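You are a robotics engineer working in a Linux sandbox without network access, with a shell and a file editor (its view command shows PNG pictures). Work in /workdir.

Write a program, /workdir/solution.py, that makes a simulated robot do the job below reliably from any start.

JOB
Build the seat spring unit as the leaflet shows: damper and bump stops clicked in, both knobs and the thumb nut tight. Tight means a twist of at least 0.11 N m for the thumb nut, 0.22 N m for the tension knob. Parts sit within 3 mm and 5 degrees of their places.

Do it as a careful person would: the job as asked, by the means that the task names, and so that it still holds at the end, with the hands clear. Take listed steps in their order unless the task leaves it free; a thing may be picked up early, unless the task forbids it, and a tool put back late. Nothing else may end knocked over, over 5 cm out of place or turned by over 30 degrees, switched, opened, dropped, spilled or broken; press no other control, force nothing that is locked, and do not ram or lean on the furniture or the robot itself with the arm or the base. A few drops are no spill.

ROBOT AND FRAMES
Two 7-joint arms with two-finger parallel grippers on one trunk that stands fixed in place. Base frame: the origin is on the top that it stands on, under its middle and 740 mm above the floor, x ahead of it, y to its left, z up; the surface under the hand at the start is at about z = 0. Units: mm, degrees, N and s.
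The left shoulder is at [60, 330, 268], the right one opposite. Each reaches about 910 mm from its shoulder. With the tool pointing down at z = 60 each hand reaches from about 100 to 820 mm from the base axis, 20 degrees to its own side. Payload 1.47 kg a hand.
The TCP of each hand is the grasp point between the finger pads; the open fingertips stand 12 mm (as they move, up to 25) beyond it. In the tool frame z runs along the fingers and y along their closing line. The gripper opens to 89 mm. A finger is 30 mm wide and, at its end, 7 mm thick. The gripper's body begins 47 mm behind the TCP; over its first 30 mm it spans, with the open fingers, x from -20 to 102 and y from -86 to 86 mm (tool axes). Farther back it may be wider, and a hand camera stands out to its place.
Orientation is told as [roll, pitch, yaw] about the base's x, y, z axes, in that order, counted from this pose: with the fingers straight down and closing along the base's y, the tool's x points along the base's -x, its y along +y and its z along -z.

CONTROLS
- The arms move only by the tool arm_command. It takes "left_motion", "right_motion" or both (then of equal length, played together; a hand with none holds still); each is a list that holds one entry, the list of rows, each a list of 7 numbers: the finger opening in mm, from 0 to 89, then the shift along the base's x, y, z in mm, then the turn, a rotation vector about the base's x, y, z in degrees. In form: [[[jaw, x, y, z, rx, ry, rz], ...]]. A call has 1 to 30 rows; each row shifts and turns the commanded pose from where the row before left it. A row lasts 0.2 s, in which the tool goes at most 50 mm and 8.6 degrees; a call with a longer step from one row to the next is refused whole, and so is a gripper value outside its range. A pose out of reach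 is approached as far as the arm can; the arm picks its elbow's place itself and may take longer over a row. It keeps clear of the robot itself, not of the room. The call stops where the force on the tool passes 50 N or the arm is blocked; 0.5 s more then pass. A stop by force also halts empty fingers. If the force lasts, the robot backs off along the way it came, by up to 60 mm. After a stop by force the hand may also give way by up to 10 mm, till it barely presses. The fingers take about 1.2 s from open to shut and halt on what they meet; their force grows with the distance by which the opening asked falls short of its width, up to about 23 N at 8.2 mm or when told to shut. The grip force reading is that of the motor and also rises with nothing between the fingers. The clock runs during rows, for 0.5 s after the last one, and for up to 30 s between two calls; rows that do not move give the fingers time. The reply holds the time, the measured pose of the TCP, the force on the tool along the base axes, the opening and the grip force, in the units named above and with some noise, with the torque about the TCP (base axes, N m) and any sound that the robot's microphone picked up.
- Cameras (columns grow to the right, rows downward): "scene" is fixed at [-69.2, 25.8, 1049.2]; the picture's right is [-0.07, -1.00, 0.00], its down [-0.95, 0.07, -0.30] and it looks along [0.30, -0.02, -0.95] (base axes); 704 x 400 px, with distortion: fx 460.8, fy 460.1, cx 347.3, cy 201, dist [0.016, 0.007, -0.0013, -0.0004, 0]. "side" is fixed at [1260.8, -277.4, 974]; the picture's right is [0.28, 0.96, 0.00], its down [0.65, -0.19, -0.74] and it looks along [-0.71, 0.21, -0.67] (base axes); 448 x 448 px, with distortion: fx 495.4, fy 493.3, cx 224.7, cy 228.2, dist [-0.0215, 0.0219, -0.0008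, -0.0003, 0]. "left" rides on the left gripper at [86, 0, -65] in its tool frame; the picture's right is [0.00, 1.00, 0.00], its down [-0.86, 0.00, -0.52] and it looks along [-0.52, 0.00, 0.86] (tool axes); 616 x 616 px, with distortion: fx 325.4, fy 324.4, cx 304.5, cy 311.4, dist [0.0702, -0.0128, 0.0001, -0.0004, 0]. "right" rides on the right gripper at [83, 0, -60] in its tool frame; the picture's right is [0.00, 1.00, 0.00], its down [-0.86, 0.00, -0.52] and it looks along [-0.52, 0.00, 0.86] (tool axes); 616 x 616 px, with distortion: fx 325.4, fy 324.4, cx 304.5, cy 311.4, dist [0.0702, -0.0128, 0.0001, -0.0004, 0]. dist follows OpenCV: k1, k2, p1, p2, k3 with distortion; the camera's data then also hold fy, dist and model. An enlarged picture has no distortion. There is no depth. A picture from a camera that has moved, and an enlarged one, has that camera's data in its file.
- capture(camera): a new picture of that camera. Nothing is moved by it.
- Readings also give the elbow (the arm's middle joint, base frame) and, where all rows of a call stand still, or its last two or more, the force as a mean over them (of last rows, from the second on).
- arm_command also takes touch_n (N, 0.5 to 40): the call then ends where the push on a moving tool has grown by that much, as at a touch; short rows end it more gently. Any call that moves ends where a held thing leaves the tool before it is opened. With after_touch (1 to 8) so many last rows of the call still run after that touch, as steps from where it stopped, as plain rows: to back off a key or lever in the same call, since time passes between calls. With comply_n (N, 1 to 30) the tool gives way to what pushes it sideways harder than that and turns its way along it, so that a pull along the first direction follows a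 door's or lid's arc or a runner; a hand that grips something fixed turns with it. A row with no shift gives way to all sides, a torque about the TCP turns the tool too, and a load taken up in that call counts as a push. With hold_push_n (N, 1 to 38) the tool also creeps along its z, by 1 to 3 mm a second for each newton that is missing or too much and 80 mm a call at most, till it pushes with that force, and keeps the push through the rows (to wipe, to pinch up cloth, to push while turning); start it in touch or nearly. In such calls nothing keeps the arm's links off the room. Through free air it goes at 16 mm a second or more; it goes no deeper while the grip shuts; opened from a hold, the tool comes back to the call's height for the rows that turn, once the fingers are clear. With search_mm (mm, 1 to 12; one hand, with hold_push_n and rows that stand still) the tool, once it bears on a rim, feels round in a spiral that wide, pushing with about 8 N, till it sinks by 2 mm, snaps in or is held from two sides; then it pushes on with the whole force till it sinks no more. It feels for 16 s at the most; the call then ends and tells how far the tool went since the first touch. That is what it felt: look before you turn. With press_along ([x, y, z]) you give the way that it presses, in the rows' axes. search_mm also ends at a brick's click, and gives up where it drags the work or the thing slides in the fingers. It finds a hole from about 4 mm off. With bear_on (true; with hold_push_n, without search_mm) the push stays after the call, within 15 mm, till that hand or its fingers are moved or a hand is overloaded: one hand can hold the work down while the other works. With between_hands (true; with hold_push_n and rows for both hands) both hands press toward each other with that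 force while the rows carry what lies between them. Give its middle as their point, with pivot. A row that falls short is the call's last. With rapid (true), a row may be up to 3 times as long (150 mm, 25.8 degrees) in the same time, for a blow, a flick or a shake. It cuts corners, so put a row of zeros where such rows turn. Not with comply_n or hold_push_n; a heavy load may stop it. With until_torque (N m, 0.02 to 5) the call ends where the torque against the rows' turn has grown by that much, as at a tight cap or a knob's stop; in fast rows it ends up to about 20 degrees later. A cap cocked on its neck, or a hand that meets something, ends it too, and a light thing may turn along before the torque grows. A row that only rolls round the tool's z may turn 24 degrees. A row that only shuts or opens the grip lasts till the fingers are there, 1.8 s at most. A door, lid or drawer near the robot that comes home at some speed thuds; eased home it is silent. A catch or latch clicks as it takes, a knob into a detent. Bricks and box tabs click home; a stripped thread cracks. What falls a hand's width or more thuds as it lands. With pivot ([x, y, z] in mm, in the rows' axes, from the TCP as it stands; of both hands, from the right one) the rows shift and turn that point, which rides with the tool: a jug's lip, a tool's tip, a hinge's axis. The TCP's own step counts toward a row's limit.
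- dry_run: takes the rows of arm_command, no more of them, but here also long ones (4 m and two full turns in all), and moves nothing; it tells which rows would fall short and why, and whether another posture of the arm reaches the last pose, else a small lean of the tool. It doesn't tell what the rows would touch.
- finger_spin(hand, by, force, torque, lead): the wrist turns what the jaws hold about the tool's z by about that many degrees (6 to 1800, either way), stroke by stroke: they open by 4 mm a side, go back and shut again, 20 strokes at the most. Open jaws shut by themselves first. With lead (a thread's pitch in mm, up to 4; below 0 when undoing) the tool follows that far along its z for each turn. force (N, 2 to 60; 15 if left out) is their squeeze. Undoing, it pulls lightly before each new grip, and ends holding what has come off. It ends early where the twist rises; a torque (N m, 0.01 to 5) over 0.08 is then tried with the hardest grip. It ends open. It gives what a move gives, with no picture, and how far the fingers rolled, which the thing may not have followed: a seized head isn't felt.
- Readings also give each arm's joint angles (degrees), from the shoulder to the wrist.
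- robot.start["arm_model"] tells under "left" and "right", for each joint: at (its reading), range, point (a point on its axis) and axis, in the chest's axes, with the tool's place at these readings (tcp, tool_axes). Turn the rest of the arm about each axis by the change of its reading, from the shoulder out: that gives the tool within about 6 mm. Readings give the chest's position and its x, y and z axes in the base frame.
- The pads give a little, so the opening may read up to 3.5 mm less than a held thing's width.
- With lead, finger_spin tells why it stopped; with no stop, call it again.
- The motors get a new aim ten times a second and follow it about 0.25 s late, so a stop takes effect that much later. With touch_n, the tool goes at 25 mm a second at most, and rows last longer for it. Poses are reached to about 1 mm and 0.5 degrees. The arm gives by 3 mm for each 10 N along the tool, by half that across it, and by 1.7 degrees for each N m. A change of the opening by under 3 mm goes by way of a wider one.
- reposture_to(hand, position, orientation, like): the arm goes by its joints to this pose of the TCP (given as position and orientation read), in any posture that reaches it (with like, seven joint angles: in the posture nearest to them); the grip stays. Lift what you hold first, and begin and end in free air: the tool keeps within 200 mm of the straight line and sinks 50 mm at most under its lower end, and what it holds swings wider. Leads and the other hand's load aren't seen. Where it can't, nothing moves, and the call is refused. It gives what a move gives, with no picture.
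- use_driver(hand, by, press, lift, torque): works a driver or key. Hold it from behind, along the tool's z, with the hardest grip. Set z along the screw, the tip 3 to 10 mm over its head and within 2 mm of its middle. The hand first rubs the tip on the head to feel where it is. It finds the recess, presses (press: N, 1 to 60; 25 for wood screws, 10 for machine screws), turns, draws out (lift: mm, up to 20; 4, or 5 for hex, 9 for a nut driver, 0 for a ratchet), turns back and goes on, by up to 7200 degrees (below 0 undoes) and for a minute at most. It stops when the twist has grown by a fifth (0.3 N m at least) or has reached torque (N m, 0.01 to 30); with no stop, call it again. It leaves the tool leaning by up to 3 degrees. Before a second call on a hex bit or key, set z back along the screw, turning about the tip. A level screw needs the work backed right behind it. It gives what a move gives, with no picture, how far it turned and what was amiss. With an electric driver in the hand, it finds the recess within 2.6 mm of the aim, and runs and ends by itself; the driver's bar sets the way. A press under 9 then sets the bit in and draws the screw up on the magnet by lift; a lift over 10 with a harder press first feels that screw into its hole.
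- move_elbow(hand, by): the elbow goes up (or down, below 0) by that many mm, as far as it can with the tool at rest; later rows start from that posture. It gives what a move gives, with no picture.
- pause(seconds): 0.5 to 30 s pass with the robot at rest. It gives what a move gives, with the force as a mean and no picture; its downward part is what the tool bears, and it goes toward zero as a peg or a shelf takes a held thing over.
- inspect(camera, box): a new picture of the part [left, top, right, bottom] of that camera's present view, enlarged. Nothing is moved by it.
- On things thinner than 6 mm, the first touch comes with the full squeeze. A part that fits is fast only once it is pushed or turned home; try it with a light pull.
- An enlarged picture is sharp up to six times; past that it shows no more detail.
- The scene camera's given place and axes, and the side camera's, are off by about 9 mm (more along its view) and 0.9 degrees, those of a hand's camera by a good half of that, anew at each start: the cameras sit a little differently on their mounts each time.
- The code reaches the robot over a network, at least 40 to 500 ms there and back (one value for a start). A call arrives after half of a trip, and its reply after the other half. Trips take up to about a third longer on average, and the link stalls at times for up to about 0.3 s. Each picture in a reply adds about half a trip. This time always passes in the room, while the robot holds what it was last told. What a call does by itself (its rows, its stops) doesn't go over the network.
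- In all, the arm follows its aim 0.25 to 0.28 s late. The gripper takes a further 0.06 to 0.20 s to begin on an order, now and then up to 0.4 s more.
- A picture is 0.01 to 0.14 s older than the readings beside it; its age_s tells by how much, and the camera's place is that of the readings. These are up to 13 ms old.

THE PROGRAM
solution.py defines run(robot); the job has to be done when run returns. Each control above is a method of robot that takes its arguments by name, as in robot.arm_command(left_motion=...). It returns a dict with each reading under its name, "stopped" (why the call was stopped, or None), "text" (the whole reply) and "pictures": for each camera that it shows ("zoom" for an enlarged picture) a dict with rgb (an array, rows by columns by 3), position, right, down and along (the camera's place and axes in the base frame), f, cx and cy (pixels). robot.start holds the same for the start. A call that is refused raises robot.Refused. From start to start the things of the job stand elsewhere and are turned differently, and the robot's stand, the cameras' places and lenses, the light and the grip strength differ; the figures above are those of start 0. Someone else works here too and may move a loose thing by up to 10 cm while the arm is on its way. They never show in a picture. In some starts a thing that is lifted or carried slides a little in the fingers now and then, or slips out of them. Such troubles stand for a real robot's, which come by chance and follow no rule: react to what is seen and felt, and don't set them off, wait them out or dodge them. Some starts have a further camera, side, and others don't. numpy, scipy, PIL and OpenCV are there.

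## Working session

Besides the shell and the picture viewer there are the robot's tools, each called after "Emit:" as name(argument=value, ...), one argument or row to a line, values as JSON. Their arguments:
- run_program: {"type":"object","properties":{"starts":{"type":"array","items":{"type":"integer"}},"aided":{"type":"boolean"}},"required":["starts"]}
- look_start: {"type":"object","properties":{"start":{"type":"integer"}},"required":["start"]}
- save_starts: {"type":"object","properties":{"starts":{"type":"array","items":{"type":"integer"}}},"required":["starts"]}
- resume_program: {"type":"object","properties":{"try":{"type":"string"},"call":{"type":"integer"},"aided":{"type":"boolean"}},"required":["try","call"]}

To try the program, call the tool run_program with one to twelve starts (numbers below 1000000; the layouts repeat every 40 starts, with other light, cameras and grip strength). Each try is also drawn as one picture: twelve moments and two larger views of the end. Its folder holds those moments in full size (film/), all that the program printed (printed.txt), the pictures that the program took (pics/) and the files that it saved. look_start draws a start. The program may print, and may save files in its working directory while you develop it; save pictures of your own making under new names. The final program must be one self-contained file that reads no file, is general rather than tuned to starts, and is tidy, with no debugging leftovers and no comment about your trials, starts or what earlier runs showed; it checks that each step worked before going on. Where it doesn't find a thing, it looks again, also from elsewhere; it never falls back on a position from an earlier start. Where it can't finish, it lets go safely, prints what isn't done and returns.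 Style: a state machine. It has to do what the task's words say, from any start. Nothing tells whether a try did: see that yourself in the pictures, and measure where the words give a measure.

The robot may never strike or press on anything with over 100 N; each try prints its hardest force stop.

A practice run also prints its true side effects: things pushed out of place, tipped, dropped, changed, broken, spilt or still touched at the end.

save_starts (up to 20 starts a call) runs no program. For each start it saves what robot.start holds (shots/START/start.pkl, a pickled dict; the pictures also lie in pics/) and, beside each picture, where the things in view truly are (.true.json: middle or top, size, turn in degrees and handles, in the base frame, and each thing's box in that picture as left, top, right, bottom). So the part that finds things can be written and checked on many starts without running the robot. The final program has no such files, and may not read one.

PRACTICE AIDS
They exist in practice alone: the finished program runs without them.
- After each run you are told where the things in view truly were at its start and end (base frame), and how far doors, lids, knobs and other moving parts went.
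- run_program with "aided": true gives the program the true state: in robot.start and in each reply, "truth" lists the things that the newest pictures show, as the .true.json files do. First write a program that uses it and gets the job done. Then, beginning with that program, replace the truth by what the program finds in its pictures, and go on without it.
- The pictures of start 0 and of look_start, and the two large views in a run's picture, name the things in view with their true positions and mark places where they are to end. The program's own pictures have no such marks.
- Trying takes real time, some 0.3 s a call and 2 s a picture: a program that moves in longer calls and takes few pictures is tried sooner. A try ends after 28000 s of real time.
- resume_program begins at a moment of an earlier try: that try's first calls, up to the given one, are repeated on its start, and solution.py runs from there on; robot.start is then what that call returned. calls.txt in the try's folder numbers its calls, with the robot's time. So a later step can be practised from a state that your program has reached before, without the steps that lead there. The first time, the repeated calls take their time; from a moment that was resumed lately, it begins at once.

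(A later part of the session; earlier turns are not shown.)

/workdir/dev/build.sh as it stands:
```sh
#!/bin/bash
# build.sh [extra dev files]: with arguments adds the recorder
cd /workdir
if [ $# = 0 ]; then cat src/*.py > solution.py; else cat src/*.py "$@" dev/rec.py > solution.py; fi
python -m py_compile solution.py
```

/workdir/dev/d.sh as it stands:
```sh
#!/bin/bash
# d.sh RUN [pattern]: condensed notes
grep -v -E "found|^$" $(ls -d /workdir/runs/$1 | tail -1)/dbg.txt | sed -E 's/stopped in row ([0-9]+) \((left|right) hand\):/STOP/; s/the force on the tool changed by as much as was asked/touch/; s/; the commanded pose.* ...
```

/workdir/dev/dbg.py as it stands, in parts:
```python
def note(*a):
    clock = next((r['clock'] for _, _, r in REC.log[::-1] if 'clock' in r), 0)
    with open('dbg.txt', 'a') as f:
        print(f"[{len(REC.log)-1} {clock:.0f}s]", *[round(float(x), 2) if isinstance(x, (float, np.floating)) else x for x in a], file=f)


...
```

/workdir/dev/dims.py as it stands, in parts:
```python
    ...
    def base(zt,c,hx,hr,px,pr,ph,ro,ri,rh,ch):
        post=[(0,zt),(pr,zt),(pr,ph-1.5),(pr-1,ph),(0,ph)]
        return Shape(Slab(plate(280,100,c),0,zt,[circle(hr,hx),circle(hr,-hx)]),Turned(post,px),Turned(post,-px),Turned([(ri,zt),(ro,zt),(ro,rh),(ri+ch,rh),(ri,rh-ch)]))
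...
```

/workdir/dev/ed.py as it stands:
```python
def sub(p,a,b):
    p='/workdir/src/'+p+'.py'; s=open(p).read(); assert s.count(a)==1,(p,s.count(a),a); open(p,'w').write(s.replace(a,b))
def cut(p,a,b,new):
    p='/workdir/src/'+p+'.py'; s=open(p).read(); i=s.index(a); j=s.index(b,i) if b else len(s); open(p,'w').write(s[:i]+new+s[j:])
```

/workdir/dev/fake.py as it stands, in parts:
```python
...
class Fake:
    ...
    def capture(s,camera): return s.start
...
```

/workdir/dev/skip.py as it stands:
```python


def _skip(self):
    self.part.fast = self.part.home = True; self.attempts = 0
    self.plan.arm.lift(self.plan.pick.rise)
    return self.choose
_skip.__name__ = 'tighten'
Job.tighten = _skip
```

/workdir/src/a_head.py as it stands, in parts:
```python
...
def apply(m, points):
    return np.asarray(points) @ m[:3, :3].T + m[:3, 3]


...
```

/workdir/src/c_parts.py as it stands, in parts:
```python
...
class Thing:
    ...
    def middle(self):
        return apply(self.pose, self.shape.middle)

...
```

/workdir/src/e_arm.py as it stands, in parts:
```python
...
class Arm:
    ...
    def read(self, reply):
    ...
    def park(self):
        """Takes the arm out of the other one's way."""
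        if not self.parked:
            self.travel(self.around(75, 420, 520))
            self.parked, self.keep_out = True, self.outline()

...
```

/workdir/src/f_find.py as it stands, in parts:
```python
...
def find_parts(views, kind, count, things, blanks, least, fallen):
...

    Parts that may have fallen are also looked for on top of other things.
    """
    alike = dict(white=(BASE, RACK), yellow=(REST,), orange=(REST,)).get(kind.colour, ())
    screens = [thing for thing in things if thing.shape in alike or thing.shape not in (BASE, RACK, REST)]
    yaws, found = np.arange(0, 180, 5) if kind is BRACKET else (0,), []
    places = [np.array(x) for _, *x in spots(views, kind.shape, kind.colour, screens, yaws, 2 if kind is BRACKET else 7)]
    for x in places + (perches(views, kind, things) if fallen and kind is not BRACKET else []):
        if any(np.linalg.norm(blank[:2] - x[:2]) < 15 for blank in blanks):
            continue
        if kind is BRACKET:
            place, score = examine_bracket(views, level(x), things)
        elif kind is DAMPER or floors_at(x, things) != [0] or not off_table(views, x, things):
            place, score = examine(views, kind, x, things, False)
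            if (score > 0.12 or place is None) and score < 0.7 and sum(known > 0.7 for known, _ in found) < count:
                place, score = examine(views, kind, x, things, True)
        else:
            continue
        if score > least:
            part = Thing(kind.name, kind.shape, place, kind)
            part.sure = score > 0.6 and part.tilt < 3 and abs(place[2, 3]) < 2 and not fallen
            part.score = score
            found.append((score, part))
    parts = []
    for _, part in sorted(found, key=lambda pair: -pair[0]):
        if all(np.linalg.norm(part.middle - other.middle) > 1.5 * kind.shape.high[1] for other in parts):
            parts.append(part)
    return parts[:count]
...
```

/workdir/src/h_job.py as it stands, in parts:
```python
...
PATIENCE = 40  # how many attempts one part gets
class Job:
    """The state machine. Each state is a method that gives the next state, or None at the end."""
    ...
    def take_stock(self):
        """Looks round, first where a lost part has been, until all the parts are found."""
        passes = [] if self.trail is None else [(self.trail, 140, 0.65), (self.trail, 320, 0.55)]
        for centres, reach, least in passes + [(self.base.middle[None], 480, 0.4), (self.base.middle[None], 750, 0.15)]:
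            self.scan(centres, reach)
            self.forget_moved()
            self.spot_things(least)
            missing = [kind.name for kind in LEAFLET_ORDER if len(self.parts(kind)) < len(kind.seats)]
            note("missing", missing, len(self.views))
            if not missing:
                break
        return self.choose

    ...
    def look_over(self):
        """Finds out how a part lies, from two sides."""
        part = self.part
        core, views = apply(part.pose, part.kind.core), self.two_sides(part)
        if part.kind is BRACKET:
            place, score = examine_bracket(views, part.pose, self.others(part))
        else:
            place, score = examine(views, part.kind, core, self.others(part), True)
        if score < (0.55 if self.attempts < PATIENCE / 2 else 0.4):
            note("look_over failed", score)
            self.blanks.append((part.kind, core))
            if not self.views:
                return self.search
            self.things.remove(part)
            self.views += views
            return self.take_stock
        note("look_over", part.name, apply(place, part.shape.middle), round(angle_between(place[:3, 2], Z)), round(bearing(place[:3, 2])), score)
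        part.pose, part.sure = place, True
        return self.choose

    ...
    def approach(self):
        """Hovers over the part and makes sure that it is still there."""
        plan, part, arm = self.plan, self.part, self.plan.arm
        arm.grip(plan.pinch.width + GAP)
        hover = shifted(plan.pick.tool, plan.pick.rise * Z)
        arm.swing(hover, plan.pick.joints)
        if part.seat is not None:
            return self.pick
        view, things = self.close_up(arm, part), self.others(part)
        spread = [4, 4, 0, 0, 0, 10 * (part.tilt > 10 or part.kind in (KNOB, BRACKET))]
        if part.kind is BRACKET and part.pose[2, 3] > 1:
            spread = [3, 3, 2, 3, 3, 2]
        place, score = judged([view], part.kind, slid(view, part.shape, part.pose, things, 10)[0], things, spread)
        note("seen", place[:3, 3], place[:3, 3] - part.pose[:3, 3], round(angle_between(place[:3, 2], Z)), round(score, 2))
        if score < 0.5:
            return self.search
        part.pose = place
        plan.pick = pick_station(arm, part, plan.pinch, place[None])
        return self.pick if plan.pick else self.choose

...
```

```bash
cd /workdir; python - <<'E'
exec(open('dev/ed.py').read())
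sub('f_find','''        if any(np.linalg.norm(blank[:2] - x[:2]) < 15 for blank in blanks):
            continue
''','''        if x[0] < 15 or any(np.linalg.norm(blank[:2] - x[:2]) < 15 for blank in blanks):
            continue
''')
sub('f_find','''        if score > least:
            part = Thing''','''        if score > least and all(np.linalg.norm(blank[:2] - apply(place, kind.core)[:2]) > 15 for blank in blanks):
            part = Thing''')
sub('h_job','''            self.blanks.append((part.kind, core))
''','''            self.blanks.append((part.kind, core))
            self.attempts += 3
''')
sub('h_job','''        if score < (0.55 if self.attempts < PATIENCE / 2 else 0.4):''','''        if score < 0.5:''')
sub('h_job','''        for centres, reach, least in passes + [(self.base.middle[None], 480, 0.4), (self.base.middle[None], 750, 0.15)]:''','''        for centres, reach, least in passes + [(self.base.middle[None], 480, 0.4), (self.base.middle[None], 750, 0.25)]:''')
E
cat >> dev/dbg.py <<'E'


def _capped(name):
    f = getattr(Job, name)
    def g(self):
        if _tm.process_time() > CPU_CAP or REC.log[-1][2].get('clock', 0) > CLOCK_CAP:
            note('DEV CAP'); return self.finish
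        return f(self)
    g.__name__ = name; setattr(Job, name, g)
CPU_CAP, CLOCK_CAP = 700, 2200
for _n in ('take_stock', 'choose'): _capped(_n)
E
cat > dev/scenepic.py <<'E'


def _overhead(job):
    for arm in job.arms: arm.park()
    job.arms[0].robot.capture(camera='scene'); note('scene picture')
_ts = Job.take_stock
def _take_stock(self):
    if not self.views: _overhead(self)
    first = self.trail is None and self.part is None
    nxt = _ts(self)
    if first: _overhead(self)
    return nxt
_take_stock.__name__ = 'take_stock'; Job.take_stock = _take_stock
E
dev/build.sh dev/dbg.py dev/skip.py dev/scenepic.py
```

```text
(no output)
```

Emit:
run_program(
  starts=[2,3,4,5,6,7,9,10,11,12,14,15],
  aided=true,
)

```text
start 2: the program did not end by itself; ended at 91 s after 37 calls; force stops 0; side effects: none; picture: runs/015_start2/film.png
truly, at the start (base frame, mm): spring unit base middle [389.0, 19.0, 64.0], turned 75.0 degrees; seat bracket middle [150.0, 112.0, 14.0], turned -11.0 degrees; rubber buffer middle [199.0, -242.0, 6.0], turned 140.0 degrees; spring cup middle [237.0, 441.0, 10.0], turned 92.0 degrees; coil spring middle [457.0, 450.0, 36.0], turned -132.0 degrees; guide bush middle [535.0, -377.0, 14.0], turned 21.0 degrees; spring cup middle [430.0, 297.0, 10.0], turned 176.0 degrees; coil spring middle [396.0, 225.0, 36.0], turned 77.0 degrees; guide bush middle [314.0, -197.0, 14.0], turned 130.0 degrees; damper middle [452.0, -315.0, 55.0], turned -88.0 degrees; thumb nut middle [148.0, -160.0, 9.0], turned -159.0 degrees; bump stop middle [533.0, -318.0, 24.0], turned -145.0 degrees; tension knob middle [266.0, -354.0, 12.0], turned -122.0 degrees; bump stop middle [157.0, -54.0, 24.0], turned -25.0 degrees;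 tension knob middle [238.0, -173.0, 12.0], turned 179.0 degrees; parts rack middle [424.0, -261.0, 9.0], turned -88.0 degrees
truly, at the end (base frame, mm): spring unit base middle [389.0, 19.0, 64.0], turned 75.0 degrees; seat bracket middle [150.0, 112.0, 14.0], turned -11.0 degrees; rubber buffer middle [199.0, -242.0, 6.0], turned 140.0 degrees; spring cup middle [237.0, 441.0, 10.0], turned 92.0 degrees; coil spring middle [457.0, 450.0, 36.0], turned -132.0 degrees; guide bush middle [535.0, -377.0, 14.0], turned 21.0 degrees; spring cup middle [430.0, 297.0, 10.0], turned 176.0 degrees; coil spring middle [396.0, 225.0, 36.0], turned 77.0 degrees; guide bush middle [314.0, -197.0, 14.0], turned 130.0 degrees; damper middle [452.0, -315.0, 55.0], turned -88.0 degrees; thumb nut middle [148.0, -160.0, 9.0], turned -159.0 degrees; bump stop middle [533.0, -318.0, 24.0], turned -145.0 degrees; tension knob middle [266.0, -354.0, 12.0], turned -122.0 degrees; bump stop middle [157.0, -54.0, 24.0], turned -25.0 degrees; tension knob middle [238.0, -173.0, 12.0], turned 179.0 degrees; parts rack middle [424.0, -261.0, 9.0], turned -88.0 degrees

start 3: the program did not end by itself; ended at 88 s after 36 calls; force stops 0; side effects: none; picture: runs/015_start3/film.png
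truly, at the start (base frame, mm): spring unit base middle [380.0, 150.0, 64.0], turned -90.0 degrees; seat bracket middle [126.0, 191.0, 14.0], turned 165.0 degrees; rubber buffer middle [234.0, -10.0, 6.0], turned -164.0 degrees; spring cup middle [397.0, 449.0, 10.0], turned 162.0 degrees; coil spring middle [205.0, 378.0, 36.0], turned -43.0 degrees; guide bush middle [587.0, -125.0, 14.0], turned -9.0 degrees; spring cup middle [346.0, 578.0, 10.0], turned -129.0 degrees; coil spring middle [249.0, 466.0, 36.0], turned -134.0 degrees; guide bush middle [214.0, -125.0, 14.0], turned -116.0 degrees; damper middle [438.0, -224.0, 55.0], turned -96.0 degrees; thumb nut middle [290.0, -29.0, 9.0], turned 96.0 degrees; bump stop middle [481.0, 180.0, 24.0], turned 173.0 degrees; tension knob middle [281.0, -129.0, 12.0], turned 170.0 degrees; bump stop middle [175.0, -199.0, 24.0], turned 134.0 degrees; tension knob middle [296.0, -215.0, 12.0], turned 89.0 degrees; leaflet middle [626.0, 155.0, 133.0], turned -85.0 degrees
truly, at the end (base frame, mm): spring unit base middle [380.0, 150.0, 64.0], turned -90.0 degrees; seat bracket middle [126.0, 191.0, 14.0], turned 165.0 degrees; rubber buffer middle [234.0, -10.0, 6.0], turned -164.0 degrees; spring cup middle [397.0, 449.0, 10.0], turned 162.0 degrees; coil spring middle [205.0, 378.0, 36.0], turned -43.0 degrees; guide bush middle [587.0, -125.0, 14.0], turned -9.0 degrees; spring cup middle [346.0, 578.0, 10.0], turned -129.0 degrees; coil spring middle [249.0, 466.0, 36.0], turned -134.0 degrees; guide bush middle [214.0, -125.0, 14.0], turned -116.0 degrees; damper middle [438.0, -224.0, 55.0], turned -96.0 degrees; thumb nut middle [290.0, -29.0, 9.0], turned 96.0 degrees; bump stop middle [481.0, 180.0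, 24.0], turned 173.0 degrees; tension knob middle [281.0, -129.0, 12.0], turned 170.0 degrees; bump stop middle [175.0, -199.0, 24.0], turned 134.0 degrees; tension knob middle [296.0, -215.0, 12.0], turned 89.0 degrees; parts rack middle [418.0, -167.0, 9.0], turned -96.0 degrees

start 4: the program did not end by itself; ended at 85 s after 37 calls; force stops 0; side effects: none; picture: runs/015_start4/film.png
truly, at the start (base frame, mm): spring unit base middle [380.0, 50.0, 64.0], turned -90.0 degrees; seat bracket middle [178.0, 192.0, 12.0], turned 74.0 degrees; rubber buffer middle [602.0, -263.0, 6.0], turned 21.0 degrees; spring cup middle [455.0, 449.0, 10.0], turned 35.0 degrees; coil spring middle [397.0, 235.0, 36.0], turned 179.0 degrees; guide bush middle [140.0, -89.0, 14.0], turned 8.0 degrees; spring cup middle [194.0, 407.0, 10.0], turned 140.0 degrees; coil spring middle [572.0, 355.0, 36.0], turned 29.0 degrees; guide bush middle [506.0, -348.0, 14.0], turned -125.0 degrees; damper middle [473.0, -253.0, 55.0], turned -85.0 degrees; thumb nut middle [369.0, -421.0, 9.0], turned 25.0 degrees; bump stop middle [74.0, -45.0, 24.0], turned -160.0 degrees; tension knob middle [242.0, -331.0, 12.0], turned -38.0 degrees; bump stop middle [333.0, -313.0, 24.0], turned -96.0 degrees; tension knob middle [319.0, -131.0, 12.0], turned 111.0 degrees; parts rack middle [442.0, -201.0, 9.0], turned -85.0 degrees
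truly, at the end (base frame, mm): spring unit base middle [380.0, 50.0, 64.0], turned -90.0 degrees; seat bracket middle [178.0, 192.0, 12.0], turned 74.0 degrees; rubber buffer middle [602.0, -263.0, 6.0], turned 21.0 degrees; spring cup middle [455.0, 449.0, 10.0], turned 35.0 degrees; coil spring middle [397.0, 235.0, 36.0], turned 179.0 degrees; guide bush middle [140.0, -89.0, 14.0], turned 8.0 degrees; spring cup middle [194.0, 407.0, 10.0], turned 140.0 degrees; coil spring middle [572.0, 355.0, 36.0], turned 29.0 degrees; guide bush middle [506.0, -348.0, 14.0], turned -125.0 degrees; damper middle [473.0, -253.0, 55.0], turned -85.0 degrees; thumb nut middle [369.0, -421.0, 9.0], turned 25.0 degrees; bump stop middle [74.0, -45.0, 24.0], turned -160.0 degrees; tension knob middle [242.0, -331.0, 12.0], turned -38.0 degrees; bump stop middle [333.0, -313.0, 24.0], turned -96.0 degrees; tension knob middle [319.0, -131.0, 12.0], turned 111.0 degrees; parts rack middle [442.0, -201.0, 9.0], turned -85.0 degrees

start 5: the program did not end by itself; ended at 80 s after 37 calls; force stops 0; side effects: none; picture: runs/015_start5/film.png
truly, at the start (base frame, mm): spring unit base middle [449.0, 2.0, 64.0], turned 101.0 degrees; seat bracket middle [158.0, 128.0, 15.0], turned -170.0 degrees; rubber buffer middle [228.0, -223.0, 6.0], turned 82.0 degrees; spring cup middle [397.0, 210.0, 10.0], turned -121.0 degrees; coil spring middle [264.0, 328.0, 36.0], turned 96.0 degrees; guide bush middle [281.0, -27.0, 14.0], turned 37.0 degrees; spring cup middle [365.0, 443.0, 10.0], turned -114.0 degrees; coil spring middle [566.0, 319.0, 36.0], turned 77.0 degrees; guide bush middle [515.0, -265.0, 14.0], turned 87.0 degrees; damper middle [423.0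, -302.0, 55.0], turned -87.0 degrees; thumb nut middle [370.0, -370.0, 9.0], turned -111.0 degrees; bump stop middle [180.0, -282.0, 24.0], turned 12.0 degrees; tension knob middle [283.0, -233.0, 12.0], turned -91.0 degrees; bump stop middle [240.0, -124.0, 24.0], turned 15.0 degrees; tension knob middle [70.0, -112.0, 12.0], turned 179.0 degrees; bracket rest middle [227.0, 146.0, 6.0], turned -98.0 degrees
truly, at the end (base frame, mm): spring unit base middle [449.0, 2.0, 64.0], turned 101.0 degrees; seat bracket middle [158.0, 128.0, 15.0], turned -170.0 degrees; rubber buffer middle [228.0, -223.0, 6.0], turned 82.0 degrees; spring cup middle [397.0, 210.0, 10.0], turned -121.0 degrees; coil spring middle [264.0, 328.0, 36.0], turned 96.0 degrees; guide bush middle [281.0, -27.0, 14.0], turned 37.0 degrees; spring cup middle [365.0, 443.0, 10.0], turned -114.0 degrees; coil spring middle [566.0, 319.0, 36.0], turned 77.0 degrees; guide bush middle [515.0, -265.0, 14.0], turned 87.0 degrees; damper middle [423.0, -302.0, 55.0], turned -87.0 degrees; thumb nut middle [370.0, -370.0, 9.0], turned -111.0 degrees; bump stop middle [180.0, -282.0, 24.0], turned 12.0 degrees; tension knob middle [283.0, -233.0, 12.0], turned -91.0 degrees; bump stop middle [240.0, -124.0, 24.0], turned 15.0 degrees; tension knob middle [70.0, -112.0, 12.0], turned 179.0 degrees; parts rack middle [394.0, -249.0, 9.0], turned -87.0 degrees

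start 6: the program ran to its end; ended at 774 s after 346 calls; force stops 0; side effects: none; picture: runs/015_start6/film.png
truly, at the start (base frame, mm): spring unit base middle [380.0, 50.0, 64.0], turned -90.0 degrees; seat bracket middle [168.0, 70.0, 23.0], turned 116.0 degrees; rubber buffer middle [245.0, -344.0, 6.0], turned -16.0 degrees; spring cup middle [268.0, 432.0, 10.0], turned 114.0 degrees; coil spring middle [152.0, 246.0, 36.0], turned -66.0 degrees; guide bush middle [89.0, -207.0, 14.0], turned 85.0 degrees; spring cup middle [402.0, 319.0, 10.0], turned 177.0 degrees; coil spring middle [477.0, 327.0, 36.0], turned 132.0 degrees; guide bush middle [265.0, -115.0, 14.0], turned -133.0 degrees; damper middle [495.0, -298.0, 55.0], turned -87.0 degrees; thumb nut middle [191.0, -340.0, 9.0], turned 176.0 degrees; bump stop middle [495.0, 5.0, 24.0], turned 22.0 degrees; tension knob middle [315.0, -308.0, 12.0], turned 114.0 degrees; bump stop middle [419.0, -428.0, 24.0], turned -62.0 degrees; tension knob middle [366.0, -151.0, 12.0], turned -85.0 degrees; parts rack middle [466.0, -244.0, 9.0], turned -87.0 degrees
truly, at the end (base frame, mm): spring unit base middle [380.0, 50.0, 64.0], turned -90.0 degrees; seat bracket middle [380.0, 50.0, 101.0], turned 90.0 degrees; rubber buffer middle [380.0, 50.0, 100.0], turned 163.0 degrees; spring cup middle [380.0, -49.0, 22.0], turned 165.0 degrees; coil spring middle [380.0, -49.0, 53.0], turned -111.0 degrees; guide bush middle [380.0, -50.0, 94.0], turned -80.0 degrees; spring cup middle [380.0, 150.0, 22.0], turned 120.0 degrees; coil spring middle [380.0, 151.0, 53.0], turned 176.0 degrees; guide bush middle [380.0, 150.0, 94.0], turned 136.0 degrees; damper middle [380.0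, 50.0, 67.0], turned -42.0 degrees; thumb nut middle [380.0, 50.0, 122.0], turned 100.0 degrees; bump stop middle [380.0, 2.0, 27.0], turned 22.0 degrees; tension knob middle [380.0, -50.0, 128.0], turned 120.0 degrees; bump stop middle [380.0, 98.0, 27.0], turned 148.0 degrees; tension knob middle [380.0, 150.0, 128.0], turned 75.0 degrees
calls 347 real 840 cpu 174 began 12:16:55

start 7: the program did not end by itself; ended at 90 s after 36 calls; force stops 0; side effects: none; picture: runs/015_start7/film.png
truly, at the start (base frame, mm): spring unit base middle [600.0, -30.0, 64.0], turned 180.0 degrees; seat bracket middle [677.0, 193.0, 12.0], turned -10.0 degrees; rubber buffer middle [130.0, 95.0, 6.0], turned 49.0 degrees; spring cup middle [610.0, -137.0, 10.0], turned 81.0 degrees; coil spring middle [863.0, -257.0, 36.0], turned 88.0 degrees; guide bush middle [205.0, -153.0, 14.0], turned 134.0 degrees; spring cup middle [802.0, 29.0, 10.0], turned -172.0 degrees; coil spring middle [831.0, -47.0, 36.0], turned -32.0 degrees; guide bush middle [280.0, 226.0, 14.0], turned -83.0 degrees; damper middle [214.0, -75.0, 55.0], turned 178.0 degrees; thumb nut middle [332.0, -185.0, 9.0], turned -134.0 degrees; bump stop middle [342.0, 91.0, 24.0], turned 10.0 degrees; tension knob middle [435.0, 70.0, 12.0], turned 170.0 degrees; bump stop middle [510.0, 164.0, 24.0], turned 161.0 degrees; tension knob middle [395.0, 234.0, 12.0], turned 109.0 degrees; leaflet middle [600.0, -289.0, 133.0], turned 180.0 degrees
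truly, at the end (base frame, mm): spring unit base middle [600.0, -30.0, 64.0], turned 180.0 degrees; seat bracket middle [677.0, 193.0, 12.0], turned -10.0 degrees; rubber buffer middle [130.0, 95.0, 6.0], turned 49.0 degrees; spring cup middle [610.0, -137.0, 10.0], turned 81.0 degrees; coil spring middle [863.0, -257.0, 36.0], turned 88.0 degrees; guide bush middle [205.0, -153.0, 14.0], turned 134.0 degrees; spring cup middle [802.0, 29.0, 10.0], turned -172.0 degrees; coil spring middle [831.0, -47.0, 36.0], turned -32.0 degrees; guide bush middle [280.0, 226.0, 14.0], turned -83.0 degrees; damper middle [214.0, -75.0, 55.0], turned 178.0 degrees; thumb nut middle [332.0, -185.0, 9.0], turned -134.0 degrees; bump stop middle [342.0, 91.0, 24.0], turned 10.0 degrees; tension knob middle [435.0, 70.0, 12.0], turned 170.0 degrees; bump stop middle [510.0, 164.0, 24.0], turned 161.0 degrees; tension knob middle [395.0, 234.0, 12.0], turned 109.0 degrees; bracket rest middle [600.0, 100.0, 6.0], turned 180.0 degrees

start 9: the program ran to its end; ended at 665 s after 341 calls; force stops 0; side effects: none; picture: runs/015_start9/film.png
truly, at the start (base frame, mm): spring unit base middle [380.0, -300.0, 64.0], turned -90.0 degrees; seat bracket middle [169.0, -124.0, 12.0], turned 94.0 degrees; rubber buffer middle [185.0, -746.0, 6.0], turned -90.0 degrees; spring cup middle [251.0, 5.0, 10.0], turned -84.0 degrees; coil spring middle [482.0, -213.0, 36.0], turned 83.0 degrees; guide bush middle [480.0, -539.0, 14.0], turned -31.0 degrees; spring cup middle [489.0, -13.0, 10.0], turned 46.0 degrees; coil spring middle [314.0, -96.0, 36.0], turned -59.0 degrees; guide bush middle [380.0, -709.0, 14.0], turned -63.0 degrees; damper middle [402.0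, -641.0, 55.0], turned -93.0 degrees; thumb nut middle [294.0, -421.0, 9.0], turned 11.0 degrees; bump stop middle [284.0, -616.0, 24.0], turned 146.0 degrees; tension knob middle [228.0, -454.0, 12.0], turned -85.0 degrees; bump stop middle [576.0, -644.0, 24.0], turned 136.0 degrees; tension knob middle [206.0, -687.0, 12.0], turned 105.0 degrees; leaflet middle [642.0, -265.0, 133.0], turned -89.0 degrees
truly, at the end (base frame, mm): spring unit base middle [380.0, -300.0, 64.0], turned -90.0 degrees; seat bracket middle [380.0, -300.0, 101.0], turned 90.0 degrees; rubber buffer middle [380.0, -300.0, 100.0], turned -15.0 degrees; spring cup middle [380.0, -400.0, 22.0], turned 10.0 degrees; coil spring middle [380.0, -201.0, 53.0], turned 53.0 degrees; guide bush middle [380.0, -200.0, 94.0], turned -121.0 degrees; spring cup middle [379.0, -200.0, 22.0], turned 52.0 degrees; coil spring middle [379.0, -400.0, 53.0], turned -59.0 degrees; guide bush middle [379.0, -399.0, 94.0], turned -62.0 degrees; damper middle [380.0, -300.0, 67.0], turned -2.0 degrees; thumb nut middle [380.0, -300.0, 122.0], turned -48.0 degrees; bump stop middle [380.0, -348.0, 27.0], turned 86.0 degrees; tension knob middle [380.0, -400.0, 128.0], turned -120.0 degrees; bump stop middle [379.0, -252.0, 27.0], turned 0.0 degrees; tension knob middle [379.0, -200.0, 128.0], turned 120.0 degrees
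calls 342 real 775 cpu 158 began 12:16:27

start 10: the program ran to its end; ended at 1895 s after 897 calls; force stops 0; side effects: none; picture: runs/015_start10/film.png
truly, at the start (base frame, mm): spring unit base middle [396.0, -74.0, 64.0], turned 87.0 degrees; seat bracket middle [215.0, -128.0, 24.0], turned 81.0 degrees; spring cup middle [99.0, 212.0, 10.0], turned 22.0 degrees; coil spring middle [267.0, 375.0, 36.0], turned -44.0 degrees; guide bush middle [397.0, -542.0, 14.0], turned 32.0 degrees; spring cup middle [275.0, 114.0, 10.0], turned 121.0 degrees; coil spring middle [411.0, 116.0, 36.0], turned -92.0 degrees; guide bush middle [486.0, -145.0, 14.0], turned -68.0 degrees; damper middle [453.0, -411.0, 55.0], turned -84.0 degrees; thumb nut middle [249.0, -494.0, 9.0], turned -124.0 degrees; bump stop middle [541.0, -435.0, 24.0], turned 37.0 degrees; tension knob middle [312.0, -295.0, 12.0], turned 28.0 degrees; bump stop middle [531.0, -350.0, 24.0], turned 128.0 degrees; tension knob middle [57.0, -229.0, 12.0], turned 119.0 degrees; parts rack middle [421.0, -359.0, 9.0], turned -84.0 degrees; leaflet middle [628.0, -81.0, 133.0], turned -91.0 degrees
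truly, at the end (base frame, mm): spring unit base middle [396.0, -74.0, 64.0], turned 87.0 degrees; seat bracket middle [215.0, -128.0, 24.0], turned 81.0 degrees; spring cup middle [44.0, 241.0, 10.0], turned 16.0 degrees; coil spring middle [267.0, 375.0, 36.0], turned -44.0 degrees; guide bush middle [397.0, -542.0, 14.0], turned 32.0 degrees; spring cup middle [401.0, 26.0, 22.0], turned -139.0 degrees; coil spring middle [411.0, 116.0, 36.0], turned -92.0 degrees; guide bush middle [486.0, -145.0, 14.0], turned -68.0 degrees; damper middle [396.0, -74.0, 67.0], turned -42.0 degrees; thumb nut middle [249.0, -494.0, 9.0], turned -124.0 degrees; bump stop middle [394.0, -122.0, 27.0], turned 109.0 degrees; tension knob middle [312.0, -295.0, 12.0], turned 28.0 degrees; bump stop middle [398.0, -26.0, 27.0], turned -41.0 degrees; tension knob middle [57.0, -229.0, 12.0], turned 119.0 degrees
pick: the fingers did not close on the spring cup as they should
approach: reposture_to was refused: it found no way there; nothing moved
approach: no free way for the left arm
approach: no free way for the left arm
approach: no free way for the left arm
approach: no free way for the left arm
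approach: no free way for the left arm
approach: no free way for the left arm
approach: no free way for the left arm
approach: no free way for the left arm
not done: 1 x spring cup
not done: 2 x spring
not done: 1 x bracket
not done: 2 x guide bush
not done: 2 x tension knob
not done: 1 x rubber buffer
not done: 1 x thumb nut
calls 898 real 1669 cpu 499 began 12:16:46

start 11: the program did not end by itself; ended at 100 s after 37 calls; force stops 0; side effects: none; picture: runs/015_start11/film.png
truly, at the start (base frame, mm): spring unit base middle [446.0, -191.0, 64.0], turned -45.0 degrees; seat bracket middle [296.0, -374.0, 18.0], turned -81.0 degrees; rubber buffer middle [448.0, -498.0, 6.0], turned -171.0 degrees; spring cup middle [132.0, -172.0, 10.0], turned -62.0 degrees; coil spring middle [231.0, -31.0, 36.0], turned -97.0 degrees; guide bush middle [500.0, -423.0, 14.0], turned 149.0 degrees; spring cup middle [127.0, 122.0, 10.0], turned 58.0 degrees; coil spring middle [535.0, -141.0, 36.0], turned -117.0 degrees; guide bush middle [554.0, -447.0, 14.0], turned 141.0 degrees; damper middle [741.0, -357.0, 55.0], turned -42.0 degrees; thumb nut middle [595.0, -184.0, 9.0], turned -4.0 degrees; bump stop middle [529.0, -375.0, 24.0], turned -49.0 degrees; tension knob middle [692.0, -542.0, 12.0], turned 87.0 degrees; bump stop middle [860.0, -283.0, 24.0], turned 28.0 degrees; tension knob middle [780.0, -493.0, 12.0], turned -158.0 degrees; leaflet middle [682.0, -72.0, 133.0], turned -44.0 degrees
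truly, at the end (base frame, mm): spring unit base middle [446.0, -191.0, 64.0], turned -45.0 degrees; seat bracket middle [296.0, -374.0, 18.0], turned -81.0 degrees; rubber buffer middle [448.0, -498.0, 6.0], turned -171.0 degrees; spring cup middle [132.0, -172.0, 10.0], turned -62.0 degrees; coil spring middle [231.0, -31.0, 36.0], turned -97.0 degrees; guide bush middle [500.0, -423.0, 14.0], turned 149.0 degrees; spring cup middle [127.0, 122.0, 10.0], turned 58.0 degrees; coil spring middle [535.0, -141.0, 36.0], turned -117.0 degrees; guide bush middle [554.0, -447.0, 14.0], turned 141.0 degrees; damper middle [741.0, -357.0, 55.0], turned -42.0 degrees; thumb nut middle [595.0, -184.0, 9.0], turned -4.0 degrees; bump stop middle [529.0, -375.0, 24.0], turned -49.0 degrees; tension knob middle [692.0, -542.0, 12.0], turned 87.0 degrees; bump stop middle [860.0, -283.0, 24.0], turned 28.0 degrees; tension knob middle [780.0, -493.0, 12.0], turned -158.0 degrees; leaflet middle [682.0, -72.0, 133.0], turned -44.0 degrees

start 12: the program ran to its end; ended at 502 s after 187 calls; force stops 0; side effects: none; picture: runs/015_start12/film.png
truly, at the start (base frame, mm): spring unit base middle [600.0, -30.0, 64.0], turned 180.0 degrees; seat bracket middle [628.0, 214.0, 14.0], turned -116.0 degrees; rubber buffer middle [332.0, 176.0, 6.0], turned 20.0 degrees; spring cup middle [855.0, 188.0, 10.0], turned 127.0 degrees; coil spring middle [615.0, -134.0, 36.0], turned -146.0 degrees; guide bush middle [325.0, 91.0, 14.0], turned -148.0 degrees; spring cup middle [868.0, 47.0, 10.0], turned -171.0 degrees; coil spring middle [745.0, 209.0, 36.0], turned -85.0 degrees; guide bush middle [217.0, -214.0, 14.0], turned -133.0 degrees; damper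 middle [248.0, -125.0, 55.0], turned -165.0 degrees; thumb nut middle [137.0, 71.0, 9.0], turned -59.0 degrees; bump stop middle [258.0, 63.0, 24.0], turned 28.0 degrees; tension knob middle [241.0, 134.0, 12.0], turned 114.0 degrees; bump stop middle [150.0, -2.0, 24.0], turned 138.0 degrees; tension knob middle [453.0, 145.0, 12.0], turned -158.0 degrees; bracket rest middle [579.0, 131.0, 6.0], turned 167.0 degrees
truly, at the end (base frame, mm): spring unit base middle [600.0, -30.0, 64.0], turned 180.0 degrees; seat bracket middle [628.0, 215.0, 14.0], turned -116.0 degrees; rubber buffer middle [332.0, 176.0, 6.0], turned 20.0 degrees; spring cup middle [855.0, 188.0, 10.0], turned 127.0 degrees; coil spring middle [615.0, -134.0, 36.0], turned -146.0 degrees; guide bush middle [325.0, 91.0, 14.0], turned -148.0 degrees; spring cup middle [868.0, 47.0, 10.0], turned -171.0 degrees; coil spring middle [745.0, 209.0, 36.0], turned -85.0 degrees; guide bush middle [217.0, -214.0, 14.0], turned -133.0 degrees; damper middle [555.0, 84.0, 13.0], turned 85.0 degrees; thumb nut middle [137.0, 71.0, 9.0], turned -59.0 degrees; bump stop middle [258.0, 63.0, 24.0], turned 28.0 degrees; tension knob middle [241.0, 134.0, 12.0], turned 114.0 degrees; bump stop middle [150.0, -2.0, 24.0], turned 138.0 degrees; tension knob middle [453.0, 145.0, 12.0], turned -158.0 degrees
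line_up: the part slipped out of the fingers
the damper is not in its place
carry: the part slipped out of the fingers
the damper is not in its place
not done: 1 x damper
not done: 2 x bump stop
not done: 2 x spring cup
not done: 2 x spring
not done: 1 x bracket
not done: 2 x guide bush
not done: 2 x tension knob
not done: 1 x rubber buffer
not done: 1 x thumb nut
calls 188 real 704 cpu 233 began 12:16:52

start 14: the program ran to its end; ended at 746 s after 382 calls; force stops 0; side effects: none; picture: runs/015_start14/film.png
truly, at the start (base frame, mm): spring unit base middle [330.0, 100.0, 64.0], turned -90.0 degrees; seat bracket middle [134.0, 163.0, 15.0], turned 174.0 degrees; rubber buffer middle [396.0, -189.0, 6.0], turned -142.0 degrees; spring cup middle [436.0, 260.0, 10.0], turned 166.0 degrees; coil spring middle [340.0, 306.0, 36.0], turned -153.0 degrees; guide bush middle [105.0, -67.0, 14.0], turned -118.0 degrees; spring cup middle [238.0, 278.0, 10.0], turned 180.0 degrees; coil spring middle [404.0, 484.0, 36.0], turned 82.0 degrees; guide bush middle [533.0, -175.0, 14.0], turned -159.0 degrees; damper middle [333.0, -251.0, 55.0], turned -89.0 degrees; thumb nut middle [443.0, -352.0, 9.0], turned 35.0 degrees; bump stop middle [416.0, 3.0, 24.0], turned 115.0 degrees; tension knob middle [181.0, -244.0, 12.0], turned 118.0 degrees; bump stop middle [165.0, -170.0, 24.0], turned -160.0 degrees; tension knob middle [412.0, -114.0, 12.0], turned 155.0 degrees; parts rack middle [306.0, -196.0, 9.0], turned -89.0 degrees
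truly, at the end (base frame, mm): spring unit base middle [330.0, 100.0, 64.0], turned -90.0 degrees; seat bracket middle [330.0, 100.0, 101.0], turned -90.0 degrees; rubber buffer middle [330.0, 100.0, 100.0], turned -157.0 degrees; spring cup middle [330.0, 200.0, 22.0], turned -30.0 degrees; coil spring middle [331.0, 200.0, 53.0], turned 103.0 degrees; guide bush middle [330.0, 200.0, 94.0], turned -164.0 degrees; spring cup middle [329.0, 0.0, 22.0], turned 157.0 degrees; coil spring middle [327.0, 0.0, 53.0], turned 98.0 degrees; guide bush middle [330.0, 0.0, 94.0], turned 7.0 degrees; damper middle [330.0, 100.0, 67.0], turned 16.0 degrees; thumb nut middle [330.0, 100.0, 122.0], turned 93.0 degrees; bump stop middle [330.0, 148.0, 27.0], turned -169.0 degrees; tension knob middle [329.0, 0.0, 128.0], turned 0.0 degrees; bump stop middle [330.0, 52.0, 27.0], turned 95.0 degrees; tension knob middle [330.0, 200.0, 128.0], turned 90.0 degrees
pick: the fingers did not close on the spring cup as they should
calls 383 real 906 cpu 241 began 12:16:32

start 15: the program did not end by itself; ended at 85 s after 37 calls; force stops 0; side effects: none; picture: runs/015_start15/film.png
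truly, at the start (base frame, mm): spring unit base middle [330.0, 0.0, 64.0], turned -90.0 degrees; seat bracket middle [265.0, 206.0, 12.0], turned -173.0 degrees; rubber buffer middle [104.0, -131.0, 6.0], turned 41.0 degrees; spring cup middle [70.0, 106.0, 10.0], turned -145.0 degrees; coil spring middle [440.0, 148.0, 36.0], turned -106.0 degrees; guide bush middle [438.0, -186.0, 14.0], turned -133.0 degrees; spring cup middle [392.0, 313.0, 10.0], turned -152.0 degrees; coil spring middle [261.0, 402.0, 36.0], turned 57.0 degrees; guide bush middle [267.0, -269.0, 14.0], turned -77.0 degrees; damper middle [384.0, -389.0, 55.0], turned -103.0 degrees; thumb nut middle [240.0, -146.0, 9.0], turned 0.0 degrees; bump stop middle [491.0, -347.0, 24.0], turned -93.0 degrees; tension knob middle [79.0, -65.0, 12.0], turned 43.0 degrees; bump stop middle [361.0, -178.0, 24.0], turned -38.0 degrees; tension knob middle [446.0, -86.0, 12.0], turned -80.0 degrees; leaflet middle [589.0, 0.0, 133.0], turned -90.0 degrees
truly, at the end (base frame, mm): spring unit base middle [330.0, 0.0, 64.0], turned -90.0 degrees; seat bracket middle [265.0, 206.0, 12.0], turned -173.0 degrees; rubber buffer middle [104.0, -131.0, 6.0], turned 41.0 degrees; spring cup middle [70.0, 106.0, 10.0], turned -145.0 degrees; coil spring middle [440.0, 148.0, 36.0], turned -106.0 degrees; guide bush middle [438.0, -186.0, 14.0], turned -133.0 degrees; spring cup middle [392.0, 313.0, 10.0], turned -152.0 degrees; coil spring middle [261.0, 402.0, 36.0], turned 57.0 degrees; guide bush middle [267.0, -269.0, 14.0], turned -77.0 degrees; damper middle [384.0, -389.0, 55.0], turned -103.0 degrees; thumb nut middle [240.0, -146.0, 9.0], turned 0.0 degrees; bump stop middle [491.0, -347.0, 24.0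], turned -93.0 degrees; tension knob middle [79.0, -65.0, 12.0], turned 43.0 degrees; bump stop middle [361.0, -178.0, 24.0], turned -38.0 degrees; tension knob middle [446.0, -86.0, 12.0], turned -80.0 degrees; bracket rest middle [200.0, 0.0, 6.0], turned -90.0 degrees
```

```bash
cd /workdir; free -m; dmesg 2>/dev/null | tail -5; cat /sys/fs/cgroup/memory.events /sys/fs/cgroup/memory.peak /sys/fs/cgroup/memory.max 2>/dev/null; ls runs/015_start2; cat runs/015_start2/printed.txt | tail; tail -3 runs/015_start2/calls.txt; nproc
```

```text
               total        used        free      shared  buff/cache   available
Mem:            3984         308        3709          13         182        3676
Swap:              0           0           0
calls.txt
dbg.txt
film
film.png
pics
printed.txt
solution.py
35 87.4 s reposture_to
36 90.8 s reposture_to
37 91.0 s capture
2
```

```bash
cd /workdir; dev/d.sh 015_start12 150; dev/d.sh 015_start10 150 | sed -n 30,75p
```

```text
[15 25s] leaflet (array([595.8, -292.8, 0.]), -89.4229055476785)
[24 60s] calibrated right 0.83 [600.1 -30.3 0.] 0.02
[35 81s] calibrated left 0.86 [600.1 -30.3 0.] -0.12
[35 81s] leaflet (array([593. , -291.8, 0.]), -89.2581344426649)
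[81 194s] missing [] 23
[84 229s] scene picture
[84 229s] plan damper left 0 2.2 lean 0 drop 0
[88 239s] seen [247.6 -124.2 -0.] [0.1 -0.3 -0.] 0 0.85
[92 247s] gripped 25.2 [1.7 -0.2 1.5]
[95 251s] held [-1.9 0.1 1.8] [-0.4 1.6 0.] 0.48 14.1
[96 251s] base support 0.91
[96 251s] base [-0.1 0.6 -0.] 0.05
[97 254s] TROUBLE line_up the part slipped out of the fingers
[101 258s] check [-0.7 -0.5 -0.8] 0.0
[105 265s] scene picture
[112 279s] missing [] 3
[117 294s] look_over damper [610.3 75.1 13.] 90 16 0.65
[117 294s] plan damper left 0 13.7 lean 52 drop 0
[122 332s] seen [565.5 66.3 13.] [7.9 6.8 -0.] 90 0.52
[122 332s] plan damper left 0 16.4 lean 70 drop 0
[126 352s] seen [556.2 65.6 13.] [-9.3 -0.7 0.] 90 0.58
[131 361s] gripped 25.6 [1.1 -1.8 1.6]
[137 371s] held [-23.2 1.1 19.6] [-0. 22.9 0.4] 0.48 22.8
[137 371s] adapt 0 0.4
[138 374s] TROUBLE carry the part slipped out of the fingers
[142 378s] check [0.2 2.2 0.1] 0.34
[148 389s] check again [0.4 -0. -2.1] 0.41
[151 396s] scene picture
[156 403s] missing [] 2
[160 419s] look_over damper [545.1 -10. 25.] 90 161 0.67
[160 419s] plan damper right 0 15.0 lean 70 drop 0
[167 462s] seen [595.1 -27.6 25.] [-1.9 0.4 0.] 90 0.71
[171 470s] gripped 25.3 [-0.7 -0.1 -0.2]
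[177 480s] held [-4.3 0.8 -10.] [-0.3 -8.8 -0.5] 0.69 25.3
[177 480s] adapt None None
[130 300s] check [0.1 -0.4 -0.8] 0.91
[130 300s] plan bump stop right -48 0.9 lean 0 drop 0
[132 304s] seen [540.6 -435.3 -0.] [-0. -0.2 -0.] 0 0.94
[137 313s] gripped 23.4 [0.3 1.1 -0.1]
[141 318s] held [-0.1 0.1 -0.] [0. -0.2 -0.] 0.89 23.4
[142 318s] base support 0.92
[142 318s] base [-0.3 -0. -0.] 0.1
[144 321s] over [-0.1 0.6 14.5] [0.1 -0.1 0.2]
[145 323s] down [0.1 0. -0.3] [0.5 -2.3 3.9] False snap
[148 326s] check [0. -0.1 -1.] 0.75
[148 326s] plan spring cup right 100 3.5 lean 0 drop 48
[153 349s] seen [274.2 114.6 -0.] [-0.6 0.1 -0.] 0 0.97
[158 357s] gripped 29.9 [-0.5 -0.4 1.3]
[164 368s] held [-0.1 0.1 -0.2] [0.1 -0.6 0.] 0.94 29.9
[165 368s] base support 0.94
[165 368s] base [0. -0.4 -0.] -0.15
[166 369s] over [-0.1 -0.2 120.5] [0. 0.2 -0.1]
[167 373s] down [0.1 0.3 46.1] [0. 0.1 0.8] False 
[170 376s] check [0.2 0.4 -0.] 0.98
[170 376s] plan spring cup left -100 6.8 lean 38 drop 0
[177 392s] seen [99.4 211.8 -0.] [0.5 -1.2 -0.] 0 0.95
[181 400s] gripped 0.2 [0.1 0.4 -0.4]
[181 400s] TROUBLE pick the fingers did not close on the spring cup as they should
[189 413s] scene picture
[195 423s] missing ['rubber buffer'] 2
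[202 435s] missing ['rubber buffer'] 5
[232 489s] missing ['rubber buffer'] 13
[251 528s] missing ['rubber buffer'] 19
[257 539s] look_over spring cup [43.7 241. 9.5] 0 -178 0.96
[257 539s] plan spring cup left -100 10.4 lean 38 drop 0
[260 557s] declined [45.8 233.2 115.] [84.4 -32.2 -0. 167.3 5.8 82.6 6.7]
[267 567s] scene picture
[271 575s] missing ['rubber buffer'] 1
[277 585s] missing ['rubber buffer'] 3
[302 633s] missing ['rubber buffer'] 10
[322 676s] missing ['rubber buffer'] 16
[330 689s] look_over spring cup [43.4 241.6 9.5] 0 -145 0.93
[330 689s] plan spring cup left -100 13.4 lean 38 drop 0
[334 712s] TROUBLE approach no free way for the left arm
[337 720s] scene picture
[341 727s] missing ['rubber buffer'] 1
[347 736s] missing ['rubber buffer'] 3
[377 795s] missing ['rubber buffer'] 12
[395 832s] missing ['rubber buffer'] 18
[403 849s] look_over spring cup [43.4 241.1 9.5] 0 66 0.84
[403 849s] plan spring cup left -100 16.0 lean 38 drop 0
```

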